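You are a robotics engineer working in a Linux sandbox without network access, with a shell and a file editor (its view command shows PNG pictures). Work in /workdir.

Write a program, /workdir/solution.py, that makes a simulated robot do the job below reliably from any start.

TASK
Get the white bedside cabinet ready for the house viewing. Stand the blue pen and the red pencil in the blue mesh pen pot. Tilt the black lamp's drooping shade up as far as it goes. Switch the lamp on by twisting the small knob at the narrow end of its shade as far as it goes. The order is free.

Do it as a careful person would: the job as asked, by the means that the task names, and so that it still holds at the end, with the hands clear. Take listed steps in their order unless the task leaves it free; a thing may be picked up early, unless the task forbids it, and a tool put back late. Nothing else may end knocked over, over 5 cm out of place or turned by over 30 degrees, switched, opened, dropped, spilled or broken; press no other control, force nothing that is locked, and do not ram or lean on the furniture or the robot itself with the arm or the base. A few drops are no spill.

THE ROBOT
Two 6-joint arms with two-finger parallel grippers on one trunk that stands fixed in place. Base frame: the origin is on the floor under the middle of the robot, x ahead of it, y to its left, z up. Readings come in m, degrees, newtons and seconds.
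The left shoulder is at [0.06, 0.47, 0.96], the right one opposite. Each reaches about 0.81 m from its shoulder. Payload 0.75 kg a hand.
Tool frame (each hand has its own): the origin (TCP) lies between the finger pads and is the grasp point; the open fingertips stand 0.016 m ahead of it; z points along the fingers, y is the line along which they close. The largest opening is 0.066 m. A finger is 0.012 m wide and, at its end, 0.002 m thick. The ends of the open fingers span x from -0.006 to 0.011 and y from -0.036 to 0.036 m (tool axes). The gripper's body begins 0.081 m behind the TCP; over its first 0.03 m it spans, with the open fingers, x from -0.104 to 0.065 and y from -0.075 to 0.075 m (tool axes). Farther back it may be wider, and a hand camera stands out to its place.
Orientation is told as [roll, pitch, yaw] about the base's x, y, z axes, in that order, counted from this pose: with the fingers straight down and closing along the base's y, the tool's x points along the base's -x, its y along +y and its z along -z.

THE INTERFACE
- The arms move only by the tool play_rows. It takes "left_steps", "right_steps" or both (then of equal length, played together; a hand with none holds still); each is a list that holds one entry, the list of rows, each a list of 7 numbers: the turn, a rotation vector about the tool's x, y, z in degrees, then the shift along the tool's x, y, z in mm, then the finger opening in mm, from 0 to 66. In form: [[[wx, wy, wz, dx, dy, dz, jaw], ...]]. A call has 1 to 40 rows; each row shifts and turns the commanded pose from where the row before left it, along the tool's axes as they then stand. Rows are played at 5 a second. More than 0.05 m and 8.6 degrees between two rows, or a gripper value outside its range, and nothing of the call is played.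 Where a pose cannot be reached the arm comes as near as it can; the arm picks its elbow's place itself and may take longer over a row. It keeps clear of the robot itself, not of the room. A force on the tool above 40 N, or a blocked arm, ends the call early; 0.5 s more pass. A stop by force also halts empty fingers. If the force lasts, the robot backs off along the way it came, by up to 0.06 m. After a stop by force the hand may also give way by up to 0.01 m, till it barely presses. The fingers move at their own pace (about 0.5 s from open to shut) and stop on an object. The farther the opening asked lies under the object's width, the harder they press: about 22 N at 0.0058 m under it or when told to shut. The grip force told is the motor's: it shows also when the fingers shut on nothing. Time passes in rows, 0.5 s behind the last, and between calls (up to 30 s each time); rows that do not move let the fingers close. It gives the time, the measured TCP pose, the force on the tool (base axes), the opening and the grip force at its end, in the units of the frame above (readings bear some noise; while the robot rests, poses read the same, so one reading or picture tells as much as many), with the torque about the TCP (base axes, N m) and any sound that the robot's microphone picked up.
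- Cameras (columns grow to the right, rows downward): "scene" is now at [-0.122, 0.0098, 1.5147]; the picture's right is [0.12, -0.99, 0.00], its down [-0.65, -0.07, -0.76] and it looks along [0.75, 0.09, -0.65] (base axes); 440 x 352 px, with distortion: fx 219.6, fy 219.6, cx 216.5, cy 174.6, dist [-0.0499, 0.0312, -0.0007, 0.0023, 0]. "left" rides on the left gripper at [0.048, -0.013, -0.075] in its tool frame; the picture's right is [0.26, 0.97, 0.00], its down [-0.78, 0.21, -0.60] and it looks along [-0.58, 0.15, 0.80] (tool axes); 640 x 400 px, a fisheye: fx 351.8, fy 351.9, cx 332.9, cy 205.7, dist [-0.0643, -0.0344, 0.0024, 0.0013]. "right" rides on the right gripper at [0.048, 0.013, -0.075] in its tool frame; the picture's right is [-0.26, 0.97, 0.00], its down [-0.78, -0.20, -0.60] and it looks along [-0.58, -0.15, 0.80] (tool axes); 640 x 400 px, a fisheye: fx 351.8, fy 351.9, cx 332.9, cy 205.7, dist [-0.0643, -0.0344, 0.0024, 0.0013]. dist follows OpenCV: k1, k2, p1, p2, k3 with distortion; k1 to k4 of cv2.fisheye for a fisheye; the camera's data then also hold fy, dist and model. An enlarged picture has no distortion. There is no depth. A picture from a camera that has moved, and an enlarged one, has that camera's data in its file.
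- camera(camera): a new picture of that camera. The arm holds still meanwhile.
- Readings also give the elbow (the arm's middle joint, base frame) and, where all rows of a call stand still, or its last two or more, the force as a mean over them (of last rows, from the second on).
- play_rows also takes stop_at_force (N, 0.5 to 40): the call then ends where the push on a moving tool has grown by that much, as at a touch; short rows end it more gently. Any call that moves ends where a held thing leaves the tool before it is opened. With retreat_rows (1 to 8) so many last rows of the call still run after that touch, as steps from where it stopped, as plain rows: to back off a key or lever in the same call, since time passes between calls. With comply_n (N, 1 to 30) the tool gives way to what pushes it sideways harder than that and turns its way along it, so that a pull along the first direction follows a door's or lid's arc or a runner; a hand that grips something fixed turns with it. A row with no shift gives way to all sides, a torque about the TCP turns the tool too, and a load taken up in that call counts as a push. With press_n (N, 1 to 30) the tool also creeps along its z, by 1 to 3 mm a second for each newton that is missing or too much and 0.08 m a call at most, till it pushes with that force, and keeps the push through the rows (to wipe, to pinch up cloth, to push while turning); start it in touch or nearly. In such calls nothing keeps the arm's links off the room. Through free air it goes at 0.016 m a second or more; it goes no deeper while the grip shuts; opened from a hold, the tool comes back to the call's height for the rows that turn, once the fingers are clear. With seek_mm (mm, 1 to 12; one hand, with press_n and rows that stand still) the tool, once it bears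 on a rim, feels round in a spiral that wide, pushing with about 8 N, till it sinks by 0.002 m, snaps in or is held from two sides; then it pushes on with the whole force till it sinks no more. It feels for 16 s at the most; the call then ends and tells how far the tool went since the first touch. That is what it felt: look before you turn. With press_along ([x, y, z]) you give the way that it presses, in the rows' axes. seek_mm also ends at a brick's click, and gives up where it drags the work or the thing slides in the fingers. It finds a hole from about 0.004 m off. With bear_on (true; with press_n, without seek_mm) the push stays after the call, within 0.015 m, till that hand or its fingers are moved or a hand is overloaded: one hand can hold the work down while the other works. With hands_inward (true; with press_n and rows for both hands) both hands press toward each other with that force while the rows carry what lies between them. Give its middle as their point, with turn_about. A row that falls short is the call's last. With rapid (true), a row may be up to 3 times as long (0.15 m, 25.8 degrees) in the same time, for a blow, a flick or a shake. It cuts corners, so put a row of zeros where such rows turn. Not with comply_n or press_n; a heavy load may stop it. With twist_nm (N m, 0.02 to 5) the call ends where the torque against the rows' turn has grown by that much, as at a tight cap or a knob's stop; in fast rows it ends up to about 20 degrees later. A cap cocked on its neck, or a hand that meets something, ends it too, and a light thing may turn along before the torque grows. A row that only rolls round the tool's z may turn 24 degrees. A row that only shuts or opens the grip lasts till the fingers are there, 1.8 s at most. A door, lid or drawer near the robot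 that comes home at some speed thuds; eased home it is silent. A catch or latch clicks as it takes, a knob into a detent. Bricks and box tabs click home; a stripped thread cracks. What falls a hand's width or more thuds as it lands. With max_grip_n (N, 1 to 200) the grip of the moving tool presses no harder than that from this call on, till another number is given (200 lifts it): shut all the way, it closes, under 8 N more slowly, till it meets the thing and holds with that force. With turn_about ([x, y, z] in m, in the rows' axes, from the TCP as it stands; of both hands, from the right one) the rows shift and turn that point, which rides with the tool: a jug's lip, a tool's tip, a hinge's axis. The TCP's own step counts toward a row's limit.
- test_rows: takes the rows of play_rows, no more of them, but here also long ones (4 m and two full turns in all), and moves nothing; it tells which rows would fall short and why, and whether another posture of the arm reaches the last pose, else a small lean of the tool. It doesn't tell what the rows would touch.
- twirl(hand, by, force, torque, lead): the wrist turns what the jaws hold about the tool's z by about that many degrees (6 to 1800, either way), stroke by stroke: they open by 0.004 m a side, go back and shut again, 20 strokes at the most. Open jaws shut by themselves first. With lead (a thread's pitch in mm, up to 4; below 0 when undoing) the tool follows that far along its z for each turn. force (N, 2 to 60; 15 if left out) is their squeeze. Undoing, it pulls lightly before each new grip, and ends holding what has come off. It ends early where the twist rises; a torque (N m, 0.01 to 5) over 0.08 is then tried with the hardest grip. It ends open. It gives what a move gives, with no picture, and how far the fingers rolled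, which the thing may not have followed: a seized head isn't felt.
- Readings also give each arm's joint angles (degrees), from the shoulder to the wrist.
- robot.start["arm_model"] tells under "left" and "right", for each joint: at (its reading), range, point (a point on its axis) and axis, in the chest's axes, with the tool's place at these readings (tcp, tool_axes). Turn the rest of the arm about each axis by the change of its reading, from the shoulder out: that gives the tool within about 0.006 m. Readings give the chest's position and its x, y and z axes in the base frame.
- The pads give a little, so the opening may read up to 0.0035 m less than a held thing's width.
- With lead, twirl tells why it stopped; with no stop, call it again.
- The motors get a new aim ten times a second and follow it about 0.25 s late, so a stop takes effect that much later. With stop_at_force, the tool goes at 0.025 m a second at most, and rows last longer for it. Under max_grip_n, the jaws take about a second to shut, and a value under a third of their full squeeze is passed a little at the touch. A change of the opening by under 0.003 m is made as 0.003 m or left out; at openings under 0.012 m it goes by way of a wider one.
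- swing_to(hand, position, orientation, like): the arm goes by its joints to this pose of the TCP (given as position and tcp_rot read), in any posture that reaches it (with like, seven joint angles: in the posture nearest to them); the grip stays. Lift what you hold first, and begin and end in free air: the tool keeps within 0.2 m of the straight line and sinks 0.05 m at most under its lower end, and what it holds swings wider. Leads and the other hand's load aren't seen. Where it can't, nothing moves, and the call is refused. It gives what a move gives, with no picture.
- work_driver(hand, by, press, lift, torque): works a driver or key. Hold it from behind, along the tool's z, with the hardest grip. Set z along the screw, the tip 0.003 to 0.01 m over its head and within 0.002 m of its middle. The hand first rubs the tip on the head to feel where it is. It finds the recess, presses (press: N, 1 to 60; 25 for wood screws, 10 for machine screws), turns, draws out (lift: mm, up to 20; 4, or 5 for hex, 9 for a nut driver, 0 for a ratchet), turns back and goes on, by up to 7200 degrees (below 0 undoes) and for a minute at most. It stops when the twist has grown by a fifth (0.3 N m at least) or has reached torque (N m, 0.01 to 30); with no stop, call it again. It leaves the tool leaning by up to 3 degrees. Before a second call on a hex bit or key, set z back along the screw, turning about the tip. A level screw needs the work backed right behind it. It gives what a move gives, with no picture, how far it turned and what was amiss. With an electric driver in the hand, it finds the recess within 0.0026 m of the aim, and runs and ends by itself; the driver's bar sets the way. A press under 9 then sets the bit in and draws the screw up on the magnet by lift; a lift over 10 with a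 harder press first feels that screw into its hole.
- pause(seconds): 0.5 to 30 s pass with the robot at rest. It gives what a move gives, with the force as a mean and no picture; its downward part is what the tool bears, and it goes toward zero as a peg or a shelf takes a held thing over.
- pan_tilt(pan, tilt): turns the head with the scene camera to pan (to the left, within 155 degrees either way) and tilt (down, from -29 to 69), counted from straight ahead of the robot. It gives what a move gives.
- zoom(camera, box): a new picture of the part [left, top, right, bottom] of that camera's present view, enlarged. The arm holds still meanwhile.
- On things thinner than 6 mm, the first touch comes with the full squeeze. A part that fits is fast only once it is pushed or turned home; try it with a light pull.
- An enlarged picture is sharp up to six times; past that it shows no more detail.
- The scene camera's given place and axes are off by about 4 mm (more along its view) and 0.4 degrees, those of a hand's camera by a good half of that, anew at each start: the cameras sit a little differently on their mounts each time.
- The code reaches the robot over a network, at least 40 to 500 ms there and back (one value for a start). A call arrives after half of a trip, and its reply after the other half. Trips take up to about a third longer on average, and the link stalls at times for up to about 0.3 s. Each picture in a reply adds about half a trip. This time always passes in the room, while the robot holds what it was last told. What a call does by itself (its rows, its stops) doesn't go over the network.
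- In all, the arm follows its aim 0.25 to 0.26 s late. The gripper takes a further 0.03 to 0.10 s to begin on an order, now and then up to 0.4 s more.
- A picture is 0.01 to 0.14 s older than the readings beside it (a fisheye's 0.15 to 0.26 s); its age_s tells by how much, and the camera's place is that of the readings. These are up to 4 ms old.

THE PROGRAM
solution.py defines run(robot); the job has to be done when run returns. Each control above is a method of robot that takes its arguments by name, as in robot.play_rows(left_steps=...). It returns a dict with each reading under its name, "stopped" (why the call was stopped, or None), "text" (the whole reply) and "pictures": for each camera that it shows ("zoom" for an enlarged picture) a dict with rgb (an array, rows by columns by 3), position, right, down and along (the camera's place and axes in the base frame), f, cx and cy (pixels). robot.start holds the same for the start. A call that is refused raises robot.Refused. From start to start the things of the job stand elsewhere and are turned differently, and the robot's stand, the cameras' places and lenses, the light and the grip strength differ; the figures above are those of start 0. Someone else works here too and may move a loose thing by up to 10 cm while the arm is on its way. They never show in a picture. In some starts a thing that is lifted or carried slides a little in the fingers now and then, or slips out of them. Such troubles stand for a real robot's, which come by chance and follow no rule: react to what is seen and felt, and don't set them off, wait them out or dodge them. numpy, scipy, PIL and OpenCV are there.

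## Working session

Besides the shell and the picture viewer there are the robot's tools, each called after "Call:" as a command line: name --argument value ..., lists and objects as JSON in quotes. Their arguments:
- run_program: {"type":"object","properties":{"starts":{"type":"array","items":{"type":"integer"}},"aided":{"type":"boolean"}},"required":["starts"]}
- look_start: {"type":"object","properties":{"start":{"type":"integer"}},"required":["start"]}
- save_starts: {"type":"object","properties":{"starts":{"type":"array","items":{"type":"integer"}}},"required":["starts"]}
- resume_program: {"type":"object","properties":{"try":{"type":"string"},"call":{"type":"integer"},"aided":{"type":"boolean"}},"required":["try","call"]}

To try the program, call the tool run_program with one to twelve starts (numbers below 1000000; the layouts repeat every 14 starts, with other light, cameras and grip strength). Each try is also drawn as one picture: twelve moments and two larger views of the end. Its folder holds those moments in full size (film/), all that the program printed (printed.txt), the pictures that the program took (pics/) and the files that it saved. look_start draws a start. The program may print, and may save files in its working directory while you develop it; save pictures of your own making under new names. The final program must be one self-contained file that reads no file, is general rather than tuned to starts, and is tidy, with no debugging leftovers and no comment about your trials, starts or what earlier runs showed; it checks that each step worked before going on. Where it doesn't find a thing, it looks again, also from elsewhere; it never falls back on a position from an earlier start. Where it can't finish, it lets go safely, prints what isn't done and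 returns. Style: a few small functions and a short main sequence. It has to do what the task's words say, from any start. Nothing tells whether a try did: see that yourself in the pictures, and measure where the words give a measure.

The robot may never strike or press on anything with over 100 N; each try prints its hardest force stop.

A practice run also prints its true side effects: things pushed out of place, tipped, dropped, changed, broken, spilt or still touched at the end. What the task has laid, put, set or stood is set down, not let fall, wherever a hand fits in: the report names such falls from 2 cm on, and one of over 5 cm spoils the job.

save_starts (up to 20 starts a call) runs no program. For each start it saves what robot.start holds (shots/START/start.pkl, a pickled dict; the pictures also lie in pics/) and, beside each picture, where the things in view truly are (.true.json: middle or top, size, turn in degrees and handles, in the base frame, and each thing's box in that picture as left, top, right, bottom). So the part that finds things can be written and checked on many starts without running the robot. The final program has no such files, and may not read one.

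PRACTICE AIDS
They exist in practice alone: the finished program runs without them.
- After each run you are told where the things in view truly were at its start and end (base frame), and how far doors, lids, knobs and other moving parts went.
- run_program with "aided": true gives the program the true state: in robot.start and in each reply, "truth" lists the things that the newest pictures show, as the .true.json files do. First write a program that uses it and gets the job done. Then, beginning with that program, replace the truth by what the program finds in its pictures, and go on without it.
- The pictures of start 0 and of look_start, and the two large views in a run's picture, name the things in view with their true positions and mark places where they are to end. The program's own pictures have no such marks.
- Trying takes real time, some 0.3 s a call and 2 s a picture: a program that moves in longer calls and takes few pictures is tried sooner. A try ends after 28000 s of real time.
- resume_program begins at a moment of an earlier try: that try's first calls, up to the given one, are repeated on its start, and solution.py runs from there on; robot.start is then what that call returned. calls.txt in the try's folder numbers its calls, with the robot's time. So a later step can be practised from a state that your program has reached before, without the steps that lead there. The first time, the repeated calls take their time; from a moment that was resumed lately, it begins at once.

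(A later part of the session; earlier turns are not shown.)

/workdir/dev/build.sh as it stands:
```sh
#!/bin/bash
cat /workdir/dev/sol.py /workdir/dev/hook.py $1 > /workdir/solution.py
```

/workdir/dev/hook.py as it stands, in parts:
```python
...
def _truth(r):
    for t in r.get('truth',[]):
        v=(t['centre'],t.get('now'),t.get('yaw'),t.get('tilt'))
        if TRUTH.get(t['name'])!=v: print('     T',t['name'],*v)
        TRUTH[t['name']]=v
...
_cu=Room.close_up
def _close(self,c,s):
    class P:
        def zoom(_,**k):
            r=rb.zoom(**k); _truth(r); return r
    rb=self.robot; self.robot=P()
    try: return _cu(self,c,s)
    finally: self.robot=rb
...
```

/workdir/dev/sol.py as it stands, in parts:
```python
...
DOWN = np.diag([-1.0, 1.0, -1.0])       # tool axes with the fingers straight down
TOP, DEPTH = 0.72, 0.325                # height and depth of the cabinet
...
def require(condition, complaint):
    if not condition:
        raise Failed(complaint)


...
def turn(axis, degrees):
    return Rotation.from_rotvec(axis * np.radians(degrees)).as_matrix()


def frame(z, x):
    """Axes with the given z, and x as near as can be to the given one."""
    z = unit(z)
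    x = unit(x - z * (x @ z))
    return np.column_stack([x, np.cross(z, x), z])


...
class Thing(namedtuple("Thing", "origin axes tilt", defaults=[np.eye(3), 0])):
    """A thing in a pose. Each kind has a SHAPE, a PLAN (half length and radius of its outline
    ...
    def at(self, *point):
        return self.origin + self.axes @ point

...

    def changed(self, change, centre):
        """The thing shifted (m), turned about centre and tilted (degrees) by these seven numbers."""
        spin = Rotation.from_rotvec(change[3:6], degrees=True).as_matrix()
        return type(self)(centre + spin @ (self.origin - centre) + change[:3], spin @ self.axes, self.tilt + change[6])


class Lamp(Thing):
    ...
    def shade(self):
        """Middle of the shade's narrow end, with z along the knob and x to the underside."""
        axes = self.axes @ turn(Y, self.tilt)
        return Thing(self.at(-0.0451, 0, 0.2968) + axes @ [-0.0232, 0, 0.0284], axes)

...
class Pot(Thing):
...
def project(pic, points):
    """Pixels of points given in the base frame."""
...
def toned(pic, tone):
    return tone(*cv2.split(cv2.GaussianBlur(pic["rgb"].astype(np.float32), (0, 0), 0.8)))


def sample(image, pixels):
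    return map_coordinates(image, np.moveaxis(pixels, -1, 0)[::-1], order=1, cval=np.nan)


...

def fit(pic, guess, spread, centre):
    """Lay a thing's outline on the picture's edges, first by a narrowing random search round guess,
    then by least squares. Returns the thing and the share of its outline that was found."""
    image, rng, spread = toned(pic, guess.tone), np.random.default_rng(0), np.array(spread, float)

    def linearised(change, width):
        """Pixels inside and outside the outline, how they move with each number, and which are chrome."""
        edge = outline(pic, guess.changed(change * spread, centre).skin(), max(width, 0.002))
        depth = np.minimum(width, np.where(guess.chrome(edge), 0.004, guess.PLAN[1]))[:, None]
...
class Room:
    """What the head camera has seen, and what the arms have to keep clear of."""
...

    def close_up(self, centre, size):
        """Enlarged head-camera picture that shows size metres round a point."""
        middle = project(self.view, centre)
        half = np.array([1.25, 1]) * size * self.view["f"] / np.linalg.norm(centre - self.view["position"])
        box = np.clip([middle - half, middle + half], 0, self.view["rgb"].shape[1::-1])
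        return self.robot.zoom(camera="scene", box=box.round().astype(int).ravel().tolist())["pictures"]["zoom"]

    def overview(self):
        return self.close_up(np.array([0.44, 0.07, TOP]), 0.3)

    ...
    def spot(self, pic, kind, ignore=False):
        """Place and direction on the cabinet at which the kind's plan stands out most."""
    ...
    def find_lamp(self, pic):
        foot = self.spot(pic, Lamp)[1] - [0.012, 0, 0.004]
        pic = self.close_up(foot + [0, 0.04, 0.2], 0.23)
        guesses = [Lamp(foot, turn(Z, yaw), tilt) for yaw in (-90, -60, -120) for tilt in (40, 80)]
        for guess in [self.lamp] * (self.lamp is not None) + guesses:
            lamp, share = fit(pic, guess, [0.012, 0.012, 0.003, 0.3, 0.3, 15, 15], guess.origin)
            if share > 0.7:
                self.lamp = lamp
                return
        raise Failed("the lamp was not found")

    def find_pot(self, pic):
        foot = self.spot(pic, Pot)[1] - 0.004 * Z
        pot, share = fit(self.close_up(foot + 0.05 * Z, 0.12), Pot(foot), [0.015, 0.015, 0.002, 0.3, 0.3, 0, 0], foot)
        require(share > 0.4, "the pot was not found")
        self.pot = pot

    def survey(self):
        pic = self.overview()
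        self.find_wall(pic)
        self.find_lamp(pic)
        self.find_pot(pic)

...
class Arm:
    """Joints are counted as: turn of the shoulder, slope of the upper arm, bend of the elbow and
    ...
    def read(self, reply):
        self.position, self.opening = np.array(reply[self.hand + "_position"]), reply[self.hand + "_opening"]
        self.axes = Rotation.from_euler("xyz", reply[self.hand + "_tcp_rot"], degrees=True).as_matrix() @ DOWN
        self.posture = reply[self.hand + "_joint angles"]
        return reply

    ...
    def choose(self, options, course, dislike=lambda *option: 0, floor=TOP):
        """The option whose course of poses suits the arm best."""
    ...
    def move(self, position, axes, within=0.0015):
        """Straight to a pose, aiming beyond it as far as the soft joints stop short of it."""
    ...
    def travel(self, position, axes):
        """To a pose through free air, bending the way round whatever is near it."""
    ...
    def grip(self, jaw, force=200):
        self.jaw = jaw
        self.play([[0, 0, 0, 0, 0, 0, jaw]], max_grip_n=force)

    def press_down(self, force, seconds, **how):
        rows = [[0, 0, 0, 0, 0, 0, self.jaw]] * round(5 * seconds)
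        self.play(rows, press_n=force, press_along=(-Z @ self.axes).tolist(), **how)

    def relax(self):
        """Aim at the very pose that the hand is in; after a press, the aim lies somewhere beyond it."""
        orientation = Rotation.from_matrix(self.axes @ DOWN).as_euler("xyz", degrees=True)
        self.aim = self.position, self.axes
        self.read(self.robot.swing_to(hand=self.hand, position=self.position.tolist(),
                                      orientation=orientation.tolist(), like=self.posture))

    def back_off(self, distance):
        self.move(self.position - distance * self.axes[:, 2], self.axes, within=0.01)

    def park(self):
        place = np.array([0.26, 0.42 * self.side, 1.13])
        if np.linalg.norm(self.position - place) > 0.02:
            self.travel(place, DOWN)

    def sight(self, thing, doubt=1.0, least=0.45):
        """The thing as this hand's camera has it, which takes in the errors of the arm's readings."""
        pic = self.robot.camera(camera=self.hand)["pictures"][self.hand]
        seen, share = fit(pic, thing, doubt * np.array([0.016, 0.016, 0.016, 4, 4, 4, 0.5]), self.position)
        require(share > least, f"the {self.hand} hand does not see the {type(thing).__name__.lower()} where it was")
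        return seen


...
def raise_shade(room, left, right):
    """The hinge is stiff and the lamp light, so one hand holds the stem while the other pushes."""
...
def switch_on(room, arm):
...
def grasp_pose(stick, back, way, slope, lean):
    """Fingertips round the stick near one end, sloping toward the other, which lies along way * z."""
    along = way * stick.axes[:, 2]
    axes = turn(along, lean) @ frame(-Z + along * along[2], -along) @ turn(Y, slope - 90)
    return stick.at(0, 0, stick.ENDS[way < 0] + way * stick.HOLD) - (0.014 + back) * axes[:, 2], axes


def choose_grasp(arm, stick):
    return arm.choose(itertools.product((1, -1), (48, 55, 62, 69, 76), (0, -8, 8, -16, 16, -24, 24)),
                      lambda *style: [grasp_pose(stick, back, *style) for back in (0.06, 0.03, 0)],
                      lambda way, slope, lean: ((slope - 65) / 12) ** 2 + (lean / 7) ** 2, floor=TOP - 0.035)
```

```bash
cd /workdir/dev; cat > t9.py <<'E'
exec(open('sol.py').read())
import pickle
np.set_printoptions(precision=1,suppress=True,linewidth=200)
def jac(q,side):
    S=np.array([.06,.47*side,.96]); A=turn(Z,q[0]); ax=[Z,A[:,1],A[:,1]]; E=S+.306*(A@turn(Y,q[1]))[:,2]; F=A@turn(Y,q[1]+q[2]); W=E+.3*F[:,2]
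    B=F@turn(Z,q[3]); C=B@turn(Y,q[4]); ax+=[F[:,2],B[:,1],C[:,2]]; P=W+.2*C[:,2]; pts=[S,S,E,W,W,W]
    J=np.array([[*np.cross(a,P-p)*np.pi/180*1000,*a] for a,p in zip(ax,pts)]).T
    masses=[(S+(E-S)*.6,.8,2),((E+W)/2,.7,3),(W+.08*C[:,2],.7,6)]
    tau=np.array([sum(np.cross(c-p,-Z*m*9.8)@a for c,m,n in masses if i<n) for i,(a,p) in enumerate(zip(ax,pts))])
    return J,tau
for s in (2,5,9,11):
  D=pickle.load(open(f'../runs/013_start{s}/data.pkl','rb'))
  for h,side in (('left',1),('right',-1)):
    Js=[];Es=[];Ts=[]
    for hand,p,A,q,l,seen,share,aim in D:
        if hand!=h or share<.5: continue
        R=l[1]@seen[1].T; pt=l[0]+R@(p-seen[0]); e=np.array([*(pt-p)*1000,*Rotation.from_matrix(R).as_rotvec(degrees=True)])
        J,t=jac(q,side); Js.append(J);Es.append(e);Ts.append(t)
    Js,Es,Ts=map(np.array,(Js,Es,Ts)); w=np.array([1/5]*3+[1]*3)
    M=(Js*w[None,:,None]).reshape(-1,6); x=np.linalg.solve(M.T@M+np.eye(6)/9,M.T@(Es*w).ravel()); r=Es-Js@x
    print(s,h,len(Es),'raw rms',np.sqrt((Es**2).mean(0)),'max mm %.0f'%np.linalg.norm(Es[:,:3],axis=1).max(),'offs',x,'res',np.sqrt((r**2).mean(0)))
    if h=='left':
        K=np.concatenate([Js,Js*Ts[:,None,:]],2); M=(K*w[None,:,None]).reshape(-1,12); x=np.linalg.solve(M.T@M+np.eye(12)/9,M.T@(Es*w).ravel()); r=Es-K@x
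        print('      with flex',x[:6],x[6:],'res',np.sqrt((r**2).mean(0)))
E
python3 t9.py
```

```text
2 left 11 raw rms [ 4.5  9.9 10.8  0.9  1.   1.1] max mm 23 offs [-0.3  0.7 -0.2  0.3 -0.4  0.3] res [3.9 9.6 7.8 1.3 1.  0.9]
      with flex [-0.4  0.9 -1.   0.4 -0.8  0.3] [ 0.  -0.1  0.4 -0.9 -1.5 -0. ] res [4.1 9.6 7.6 1.2 0.9 0.9]
2 right 4 raw rms [15.2 31.3 11.1  6.3  5.   6.7] max mm 48 offs [-2.9 -0.7  1.1  5.9 -0.4  4.8] res [ 6.   6.8 10.3  1.5  0.5  1.4]
5 left 11 raw rms [5.1 5.7 9.9 1.3 2.3 1.9] max mm 21 offs [-0.4  1.5 -0.8  1.7  1.   0.8] res [5.4 5.1 5.7 1.  1.  1.2]
      with flex [-0.3  2.  -0.6  1.6  0.6  0.9] [ 0.  -0.1  0.  -1.3 -2.1  0. ] res [5.6 5.2 5.6 0.8 0.8 1.2]
5 right 4 raw rms [13.1 25.6  9.7  4.4  3.6  2.3] max mm 43 offs [-3.2  1.3 -0.6  3.6  3.6 -0.3] res [4.  8.8 6.3 1.8 0.5 2. ]
9 left 10 raw rms [12.9 18.1 11.1  3.8  3.1  3.2] max mm 34 offs [ 2.2  0.1  0.6 -2.5  0.  -2.7] res [ 4.  10.   9.   1.9  0.4  1.2]
      with flex [ 2.3  0.8  0.3 -2.5 -0.5 -2.5] [ 0.  -0.1  0.2 -0.4 -3.1 -0. ] res [ 4.4 10.1  8.5  1.6  0.7  1.1]
9 right 5 raw rms [10.1  4.9 20.9  2.1  1.3  1.2] max mm 38 offs [-0.4  3.4 -2.4 -0.8  0.8  1. ] res [ 6.5  6.  12.7  2.1  1.5  0.8]
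11 left 11 raw rms [ 6.4  6.7 11.   0.8  1.   1.6] max mm 24 offs [ 0.2  1.1 -0.1  1.2 -0.   0.3] res [6.6 6.5 5.4 0.9 0.6 1.2]
      with flex [ 0.2  1.7 -0.4  1.1 -0.3  0.3] [ 0.  -0.1  0.2 -0.3 -1.6  0. ] res [6.5 6.4 4.8 0.8 0.7 1.3]
11 right 4 raw rms [ 3.9 13.1 16.7  2.   2.2  2.4] max mm 26 offs [-0.1 -0.3  1.3  0.2 -3.1 -0.3] res [ 7.3 10.2  9.8  1.9  2.3  0.9]
```

```bash
cd /workdir/dev; python3 - <<'E'
s=open('sol.py').read()
def rep(a,b,n=1):
    global s
    assert s.count(a)>=1,a
    s=s.replace(a,b)
rep('''    def changed(self, change, centre):
        """The thing shifted (m), turned about centre and tilted (degrees) by these seven numbers."""
        spin = Rotation.from_rotvec(change[3:6], degrees=True).as_matrix()
        return type(self)(centre + spin @ (self.origin - centre) + change[:3], spin @ self.axes, self.tilt + change[6])
''','''    def changed(self, change, about):
        """The thing shifted along (mm) and turned round (degrees) the axes of about, and tilted."""
        spin = turn(about.axes @ change[3:6], 1)
        origin = about.at(*change[:3] / 1000) + spin @ (self.origin - about.origin)
        return type(self)(origin, spin @ self.axes, self.tilt + change[6])

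    def carried(self, before, after):
        """The thing, moved along with another from one pose to the next."""
        spin = after.axes @ before.axes.T
        return type(self)(after.origin + spin @ (self.origin - before.origin), spin @ self.axes)
''')
rep("def fit(pic, guess, spread, centre):","def fit(pic, guess, spread, about):")
rep("spread, centre)","spread, about)")
rep("[0.012, 0.012, 0.003, 0.3, 0.3, 15, 15], guess.origin)","[12, 12, 3, 0.3, 0.3, 15, 15], guess)")
rep("[0.015, 0.015, 0.002, 0.3, 0.3, 0, 0], foot)","[15, 15, 2, 0.3, 0.3, 0, 0], Thing(foot))")
rep("doubt * np.array([0.016, 0.016, 0.016, 4, 4, 4, 0.5]), self.position)","doubt * np.array([16, 16, 16, 4, 4, 4, 0.5]), Thing(self.position))")
rep('''    def survey(self):''','''    def find_stick(self, kind, pic):
        """The pen or the pencil as it lies on the cabinet, or None."""
        heights = np.linspace(0, Pot.HEIGHT, 8)[:, None, None, None] / (pic["position"][2] - TOP)
        sight_lines = self.GRID + heights * (pic["position"] - self.GRID)
        behind_pot = np.linalg.norm((sight_lines - self.pot.origin)[..., :2], axis=-1).min(0) < Pot.RADIUS + 0.008
        _, place, along = self.spot(pic, kind, behind_pot)
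        stick, share = fit(pic, kind(place, frame(along, Z)), [1, 4, 8, 4, 0.3, 0, 0], Thing(place, frame(along, Z)))
        beyond = sample(toned(pic, brightness), project(pic, np.array([stick.at(0, 0, z) for z in (-0.058, 0.058)])))
        if beyond[0] < beyond[1]:                                   # the pen's black grip is next to its tip
            stick = kind(stick.origin, stick.axes @ DOWN)
        return stick if share > 0.45 else None

    def survey(self):''')
s+='''

def pick_up(arm, stick):
    """Returns the stick's pose in the tool's axes, with z pointing to its free end."""
    arm.grip(66)
    style = choose_grasp(arm, stick)
    position, axes = grasp_pose(stick, 0.1, *style)
    arm.travel(position + 0.02 * axes[:, 0], axes)
    seen = arm.sight(stick)
    arm.move(*grasp_pose(seen, 0.05, *style), within=0.004)
    seen = arm.sight(seen, 0.5)
    arm.grip(44)
    position, axes = grasp_pose(seen, 0, *style)
    arm.move(position + 0.02 * Z, axes, within=0.003)
    seen = arm.sight(seen, 0.3)
    position, axes = grasp_pose(seen, 0, *style)
    arm.grip(24)
    arm.move(position + 0.008 * Z, axes)
    arm.press_down(3, 2.4)
    arm.robot.camera(camera="left")
    arm.grip(0)
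    arm.relax()
    arm.robot.camera(camera="left")
    require(0.003 < arm.opening < 0.015, "the fingers closed on nothing")
    held = seen.carried(Thing(position, axes), Thing(np.zeros(3)))
    arm.load = np.array([[*held.at(0, 0, z), 0.008] for z in np.linspace(*held.ENDS, 7)])
    arm.move(arm.position + 0.04 * Z, arm.axes, within=0.02)
    return held


def lower_end(held):
    """The free end of a stick in the tool's axes, with z pointing out of it."""
    ends = [held.at(0, 0, z) for z in held.ENDS]
    near, far = sorted(ends, key=np.linalg.norm)
    return Thing(far, frame(far - near, Z))


def potting_pose(pot, held, height, yaw, lean):
    """The stick's lower end at a height above the pot's floor, leaning toward the hand."""
    axes = turn(Z, yaw) @ turn(Y, -lean) @ frame(-Z, X)
    tip = Thing(pot.origin + 0.05 * Z + (height - 0.05) * axes[:, 2] / axes[2, 2], axes)
    return Thing(np.zeros(3)).carried(lower_end(held), tip)[:2]


def side_view(room, arm):
    """A picture of the pot from the right hand, with the camera's place corrected by the pot."""
    def pose(x, y, z, roll):
        place = np.array([x, y, z])
        return place, frame(room.pot.origin + 0.12 * Z - place, -Z) @ turn(Z, roll) @ turn(Y, 25)

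    if arm.position[1] < -0.3 or arm.position[2] > 1.05:
        arm.travel(*pose(*arm.choose(itertools.product((0.24, 0.28), (-0.22, -0.16), (0.93, 0.98), (-60, -30, 0, 30, 60, 180)),
                                     lambda *style: [pose(*style)])))
    plain = room.robot.camera(camera=arm.hand)["pictures"][arm.hand]
    pic = room.close_up(room.pot.origin + 0.12 * Z, 0.19, arm.hand, plain)
    seen, share = fit(pic, room.pot, [16, 16, 16, 4, 4, 4, 0], Thing(arm.position))
    require(share > 0.4, "the right hand does not see the pot")
    camera = Thing(pic["position"], np.column_stack([pic["right"], pic["down"], pic["along"]])).carried(seen, room.pot)
    return dict(pic, position=camera.origin, **dict(zip(("right", "down", "along"), camera.axes.T)))


def locate_held(room, left, right, held, doubt):
    """Where the stick really is, from two sides; again in the tool's axes."""
    hand, base = Thing(left.position, left.axes), Thing(np.zeros(3))
    guess = held.carried(base, hand)
    room.find_pot(room.overview())
    pic = room.close_up(guess.origin, 0.13)
    stick, share = fit(pic, guess, doubt * np.array([16, 16, 16, 5, 12, 5, 0]), hand)
    require(share > 0.3, "the head camera does not see it in the hand")
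    sight_line = Thing(stick.origin, frame(stick.origin - pic["position"], stick.axes[:, 2]))
    stick, share = fit(side_view(room, right), stick, [2, 2, 20 * doubt, 1, 10 * doubt, 1, 0], sight_line)
    require(share > 0.3, "the right hand does not see it in the left")
    print("   STICK", stick.at(0, 0, np.mean(stick.ENDS)), stick.axes[:, 2])
    return stick.carried(hand, base)


def put_in_pot(room, left, right, held):
    style = left.choose(itertools.product(range(-150, 1, 15), (-10, 0, 10, 20)),
                        lambda *style: [potting_pose(room.pot, held, height, *style) for height in (0.16, 0.12, 0)],
                        lambda yaw, lean: ((yaw + 90) / 40) ** 2 + (lean / 8) ** 2, floor=TOP - 0.04)
    left.travel(*potting_pose(room.pot, held, 0.16, *style))
    held = locate_held(room, left, right, held, 1)
    left.move(*potting_pose(room.pot, held, 0.115, *style), within=0.004)
    held = locate_held(room, left, right, held, 0.4)
    left.move(*potting_pose(room.pot, held, 0.105, *style), within=0.004)
    left.move(*potting_pose(room.pot, held, 0.005, *style), within=0.003)
    room.close_up(room.pot.origin + 0.08 * Z, 0.12)
    left.grip(30)
    left.load = np.empty((0, 4))
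    left.back_off(0.07)
'''
rep('''    def close_up(self, centre, size):
        """Enlarged head-camera picture that shows size metres round a point."""
        middle = project(self.view, centre)
        half = np.array([1.25, 1]) * size * self.view["f"] / np.linalg.norm(centre - self.view["position"])
        box = np.clip([middle - half, middle + half], 0, self.view["rgb"].shape[1::-1])
        return self.robot.zoom(camera="scene", box=box.round().astype(int).ravel().tolist())["pictures"]["zoom"]
''','''    def close_up(self, centre, size, camera="scene", view=None):
        """Enlarged picture that shows size metres round a point."""
        view = view or self.view
        middle = project(view, centre)
        half = np.array([1.25, 1]) * size * view["f"] / np.linalg.norm(centre - view["position"])
        box = np.clip([middle - half, middle + half], 0, view["rgb"].shape[1::-1])
        return self.robot.zoom(camera=camera, box=box.round().astype(int).ravel().tolist())["pictures"]["zoom"]
''')
open('sol.py','w').write(s)
h=open('hook.py').read()
h=h.replace("def _close(self,c,s):","def _close(self,*a):").replace("_cu(self,c,s)","_cu(self,*a)")
h=h.replace("if TRUTH.get(t['name'])!=v: print","if TRUTH.get(t['name'])!=v and not any(w in t['name'] for w in ('cord','book','door')): print")
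open('hook.py','w').write(h)
E
cat > e4.py <<'E'
def run(robot):
    room=Room(robot); left,right=Arm(robot,room,'left'),Arm(robot,room,'right')
    left.park(); right.park(); room.survey(); print('wall',room.wall)
    raise_shade(room,left,right)
    MOM[0]=1
    try: switch_on(room,right)
    except Failed: right.grip(40); right.back_off(.06)
    MOM[0]=0
    right.park()
    room.survey()
    room.close_up(room.lamp.shade().at(0,0,-.1),.15)
    print('STICKS')
    for kind in (Pen,Pencil):
        stick=room.find_stick(kind,room.overview())
        side_view(room,right)
        held=pick_up(left,stick)
        put_in_pot(room,left,right,held)
        left.park()
        room.close_up(room.pot.origin + 0.08 * Z, 0.12); side_view(room,right)
E
./build.sh e4.py
```

```text
(no output)
```

Call:
run_program --starts '[5]' --aided true

```text
start 5: the program crashed; ended at 36 s after 18 calls; force stops 0; side effects: none; picture: runs/014_start5/film.png
truly, at the start (base frame, m): pen middle [0.34, 0.121, 0.725], turned 119.0 degrees; pen pot middle [0.408, 0.267, 0.769], turned 179.0 degrees; pencil middle [0.557, 0.085, 0.724], turned 108.0 degrees; lamp shade middle [0.447, -0.001, 0.986], turned to -28.0 degrees (shut -30.0, open 35.0); lamp switch middle [0.454, -0.053, 1.063], turned to -0.0 degrees (shut 0.0, open 90.0); desk lamp middle [0.46, -0.095, 0.871], turned -82.0 degrees
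truly, at the end (base frame, m): pen middle [0.34, 0.121, 0.725], turned 119.0 degrees; pen pot middle [0.408, 0.267, 0.769], turned 179.0 degrees; pencil middle [0.557, 0.085, 0.724], turned 108.0 degrees; lamp shade middle [0.447, -0.001, 0.986], turned to -28.0 degrees (shut -30.0, open 35.0); lamp switch middle [0.454, -0.053, 1.063], turned to -0.0 degrees (shut 0.0, open 90.0); desk lamp middle [0.46, -0.095, 0.871], turned -82.0 degrees; lamp cord middle [0.602, -0.125, 0.505]
truly, parts that move: lamp shade turns from -30 (shut) to 35 (open) degrees: -28 at the start, -28 to -28 on the way, -28 at the end; lamp switch turns from 0 (shut) to 90 (open) degrees: -0 at the start, -0 to -0 on the way, -0 at the end
7, -2.2, 4.8] o 0.066 q [12, 26, 113, 88, 61, -134]  
 24.8 r move:433<travel:456 [ 0.4564 -0.2085  0.9009] lag [ 0.8 -1.2 -6.3] [-0.5  0.1 -0.4] F [-1.3, -0.9, 5.5] o 0.066 q [12, 26, 113, 88, 61, -134]  
 26.1 r move:433<travel:456 [ 0.4575 -0.2088  0.8953] lag [ 0.5 -2.  -7.1] [-0.8  0.6 -0.5] F [3.2, -0.6, 4.6] o 0.066 q [12, 27, 113, 88, 61, -135]  
  FIT 03 Lamp share 0.66 at [ 0.4466 -0.1043  0.7009] moved mm [-15.   -5.8 -13. ] rot [-5.6 -1.2  1.1] tilt -28.0 cap moved [-22.9  26.4 -19.5]
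 30.4 r move:433<hold_stem:510 [ 0.4429 -0.1498  0.8681] lag [ 3.1  0.3 -3.1] [-0.8 -0.3 -0.1] F [-13.2, -5.6, 5.6] o 0.066 q [22, 29, 111, 91, 51, -134]  
 31.6 r move:433<hold_stem:510 [ 0.4462 -0.1484  0.8663] lag [ 2.9 -0.8 -4.4] [-0.8 -0.3 -0.3] F [-12.9, -6.3, 5.2] o 0.066 q [22, 30, 110, 90, 50, -134]  
 32.8 r move:433<hold_stem:510 [ 0.4481 -0.1478  0.8669] lag [ 0.8 -2.5 -6.2] [-0.9  0.2 -0.2] F [-3.6, -2.5, 5.7] o 0.066 q [22, 30, 110, 91, 50, -134]  
 33.9 r move:433<hold_stem:510 [ 0.4475 -0.1477  0.8662] lag [-0.7 -4.3 -7.4] [-0.9  0.5 -0.3] F [1.7, 0.1, 4.0] o 0.066 q [22, 30, 110, 91, 50, -134]  
 35.2 r move:433<hold_stem:510 [ 0.4454 -0.1495  0.8637] lag [-0.1 -4.4 -6.1] [-0.7  0.8 -0.5] F [5.4, 2.8, 4.7] o 0.066 q [22, 30, 110, 91, 50, -135]  
  FIT 04 Lamp share 0.29 at [ 0.4497 -0.0917  0.7111] moved mm [ 3.1 12.7 10.2] rot [-1.3  0.4 -0.9] tilt -28.0 cap moved [ 6.9 20.4  8.3]
  FAILED: the right hand does not see the lamp where it was
Traceback (most recent call last):
  File "solution.py", line 730, in run
    raise_shade(room,left,right)
    ~~~~~~~~~~~^^^^^^^^^^^^^^^^^
  File "solution.py", line 536, in raise_shade
    hold_stem(right, room.lamp)
    ~~~~~~~~~^^^^^^^^^^^^^^^^^^
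  File "solution.py", line 511, in hold_stem
    seen = arm.sight(seen, 0.4)
  File "solution.py", line 485, in sight
    require(share > least, f"the {self.hand} hand does not see the {type(thing).__name__.lower()} where it was")
    ~~~~~~~^^^^^^^^^^^^^^^^^^^^^^^^^^^^^^^^^^^^^^^^^^^^^^^^^^^^^^^^^^^^^^^^^^^^^^^^^^^^^^^^^^^^^^^^^^^^^^^^^^^^^
  File "solution.py", line 726, in require
    _req(c,why)
    ~~~~^^^^^^^
  File "solution.py", line 29, in require
    raise Failed(complaint)
<run_path>.Failed: the right hand does not see the lamp where it was
```

```bash
cd /workdir; r=$(ls -d runs/* | tail -1); sed -n '/switch_on/,$p' $r/printed.txt | cut -c1-215 | head -230
```

```text
(no output)
```

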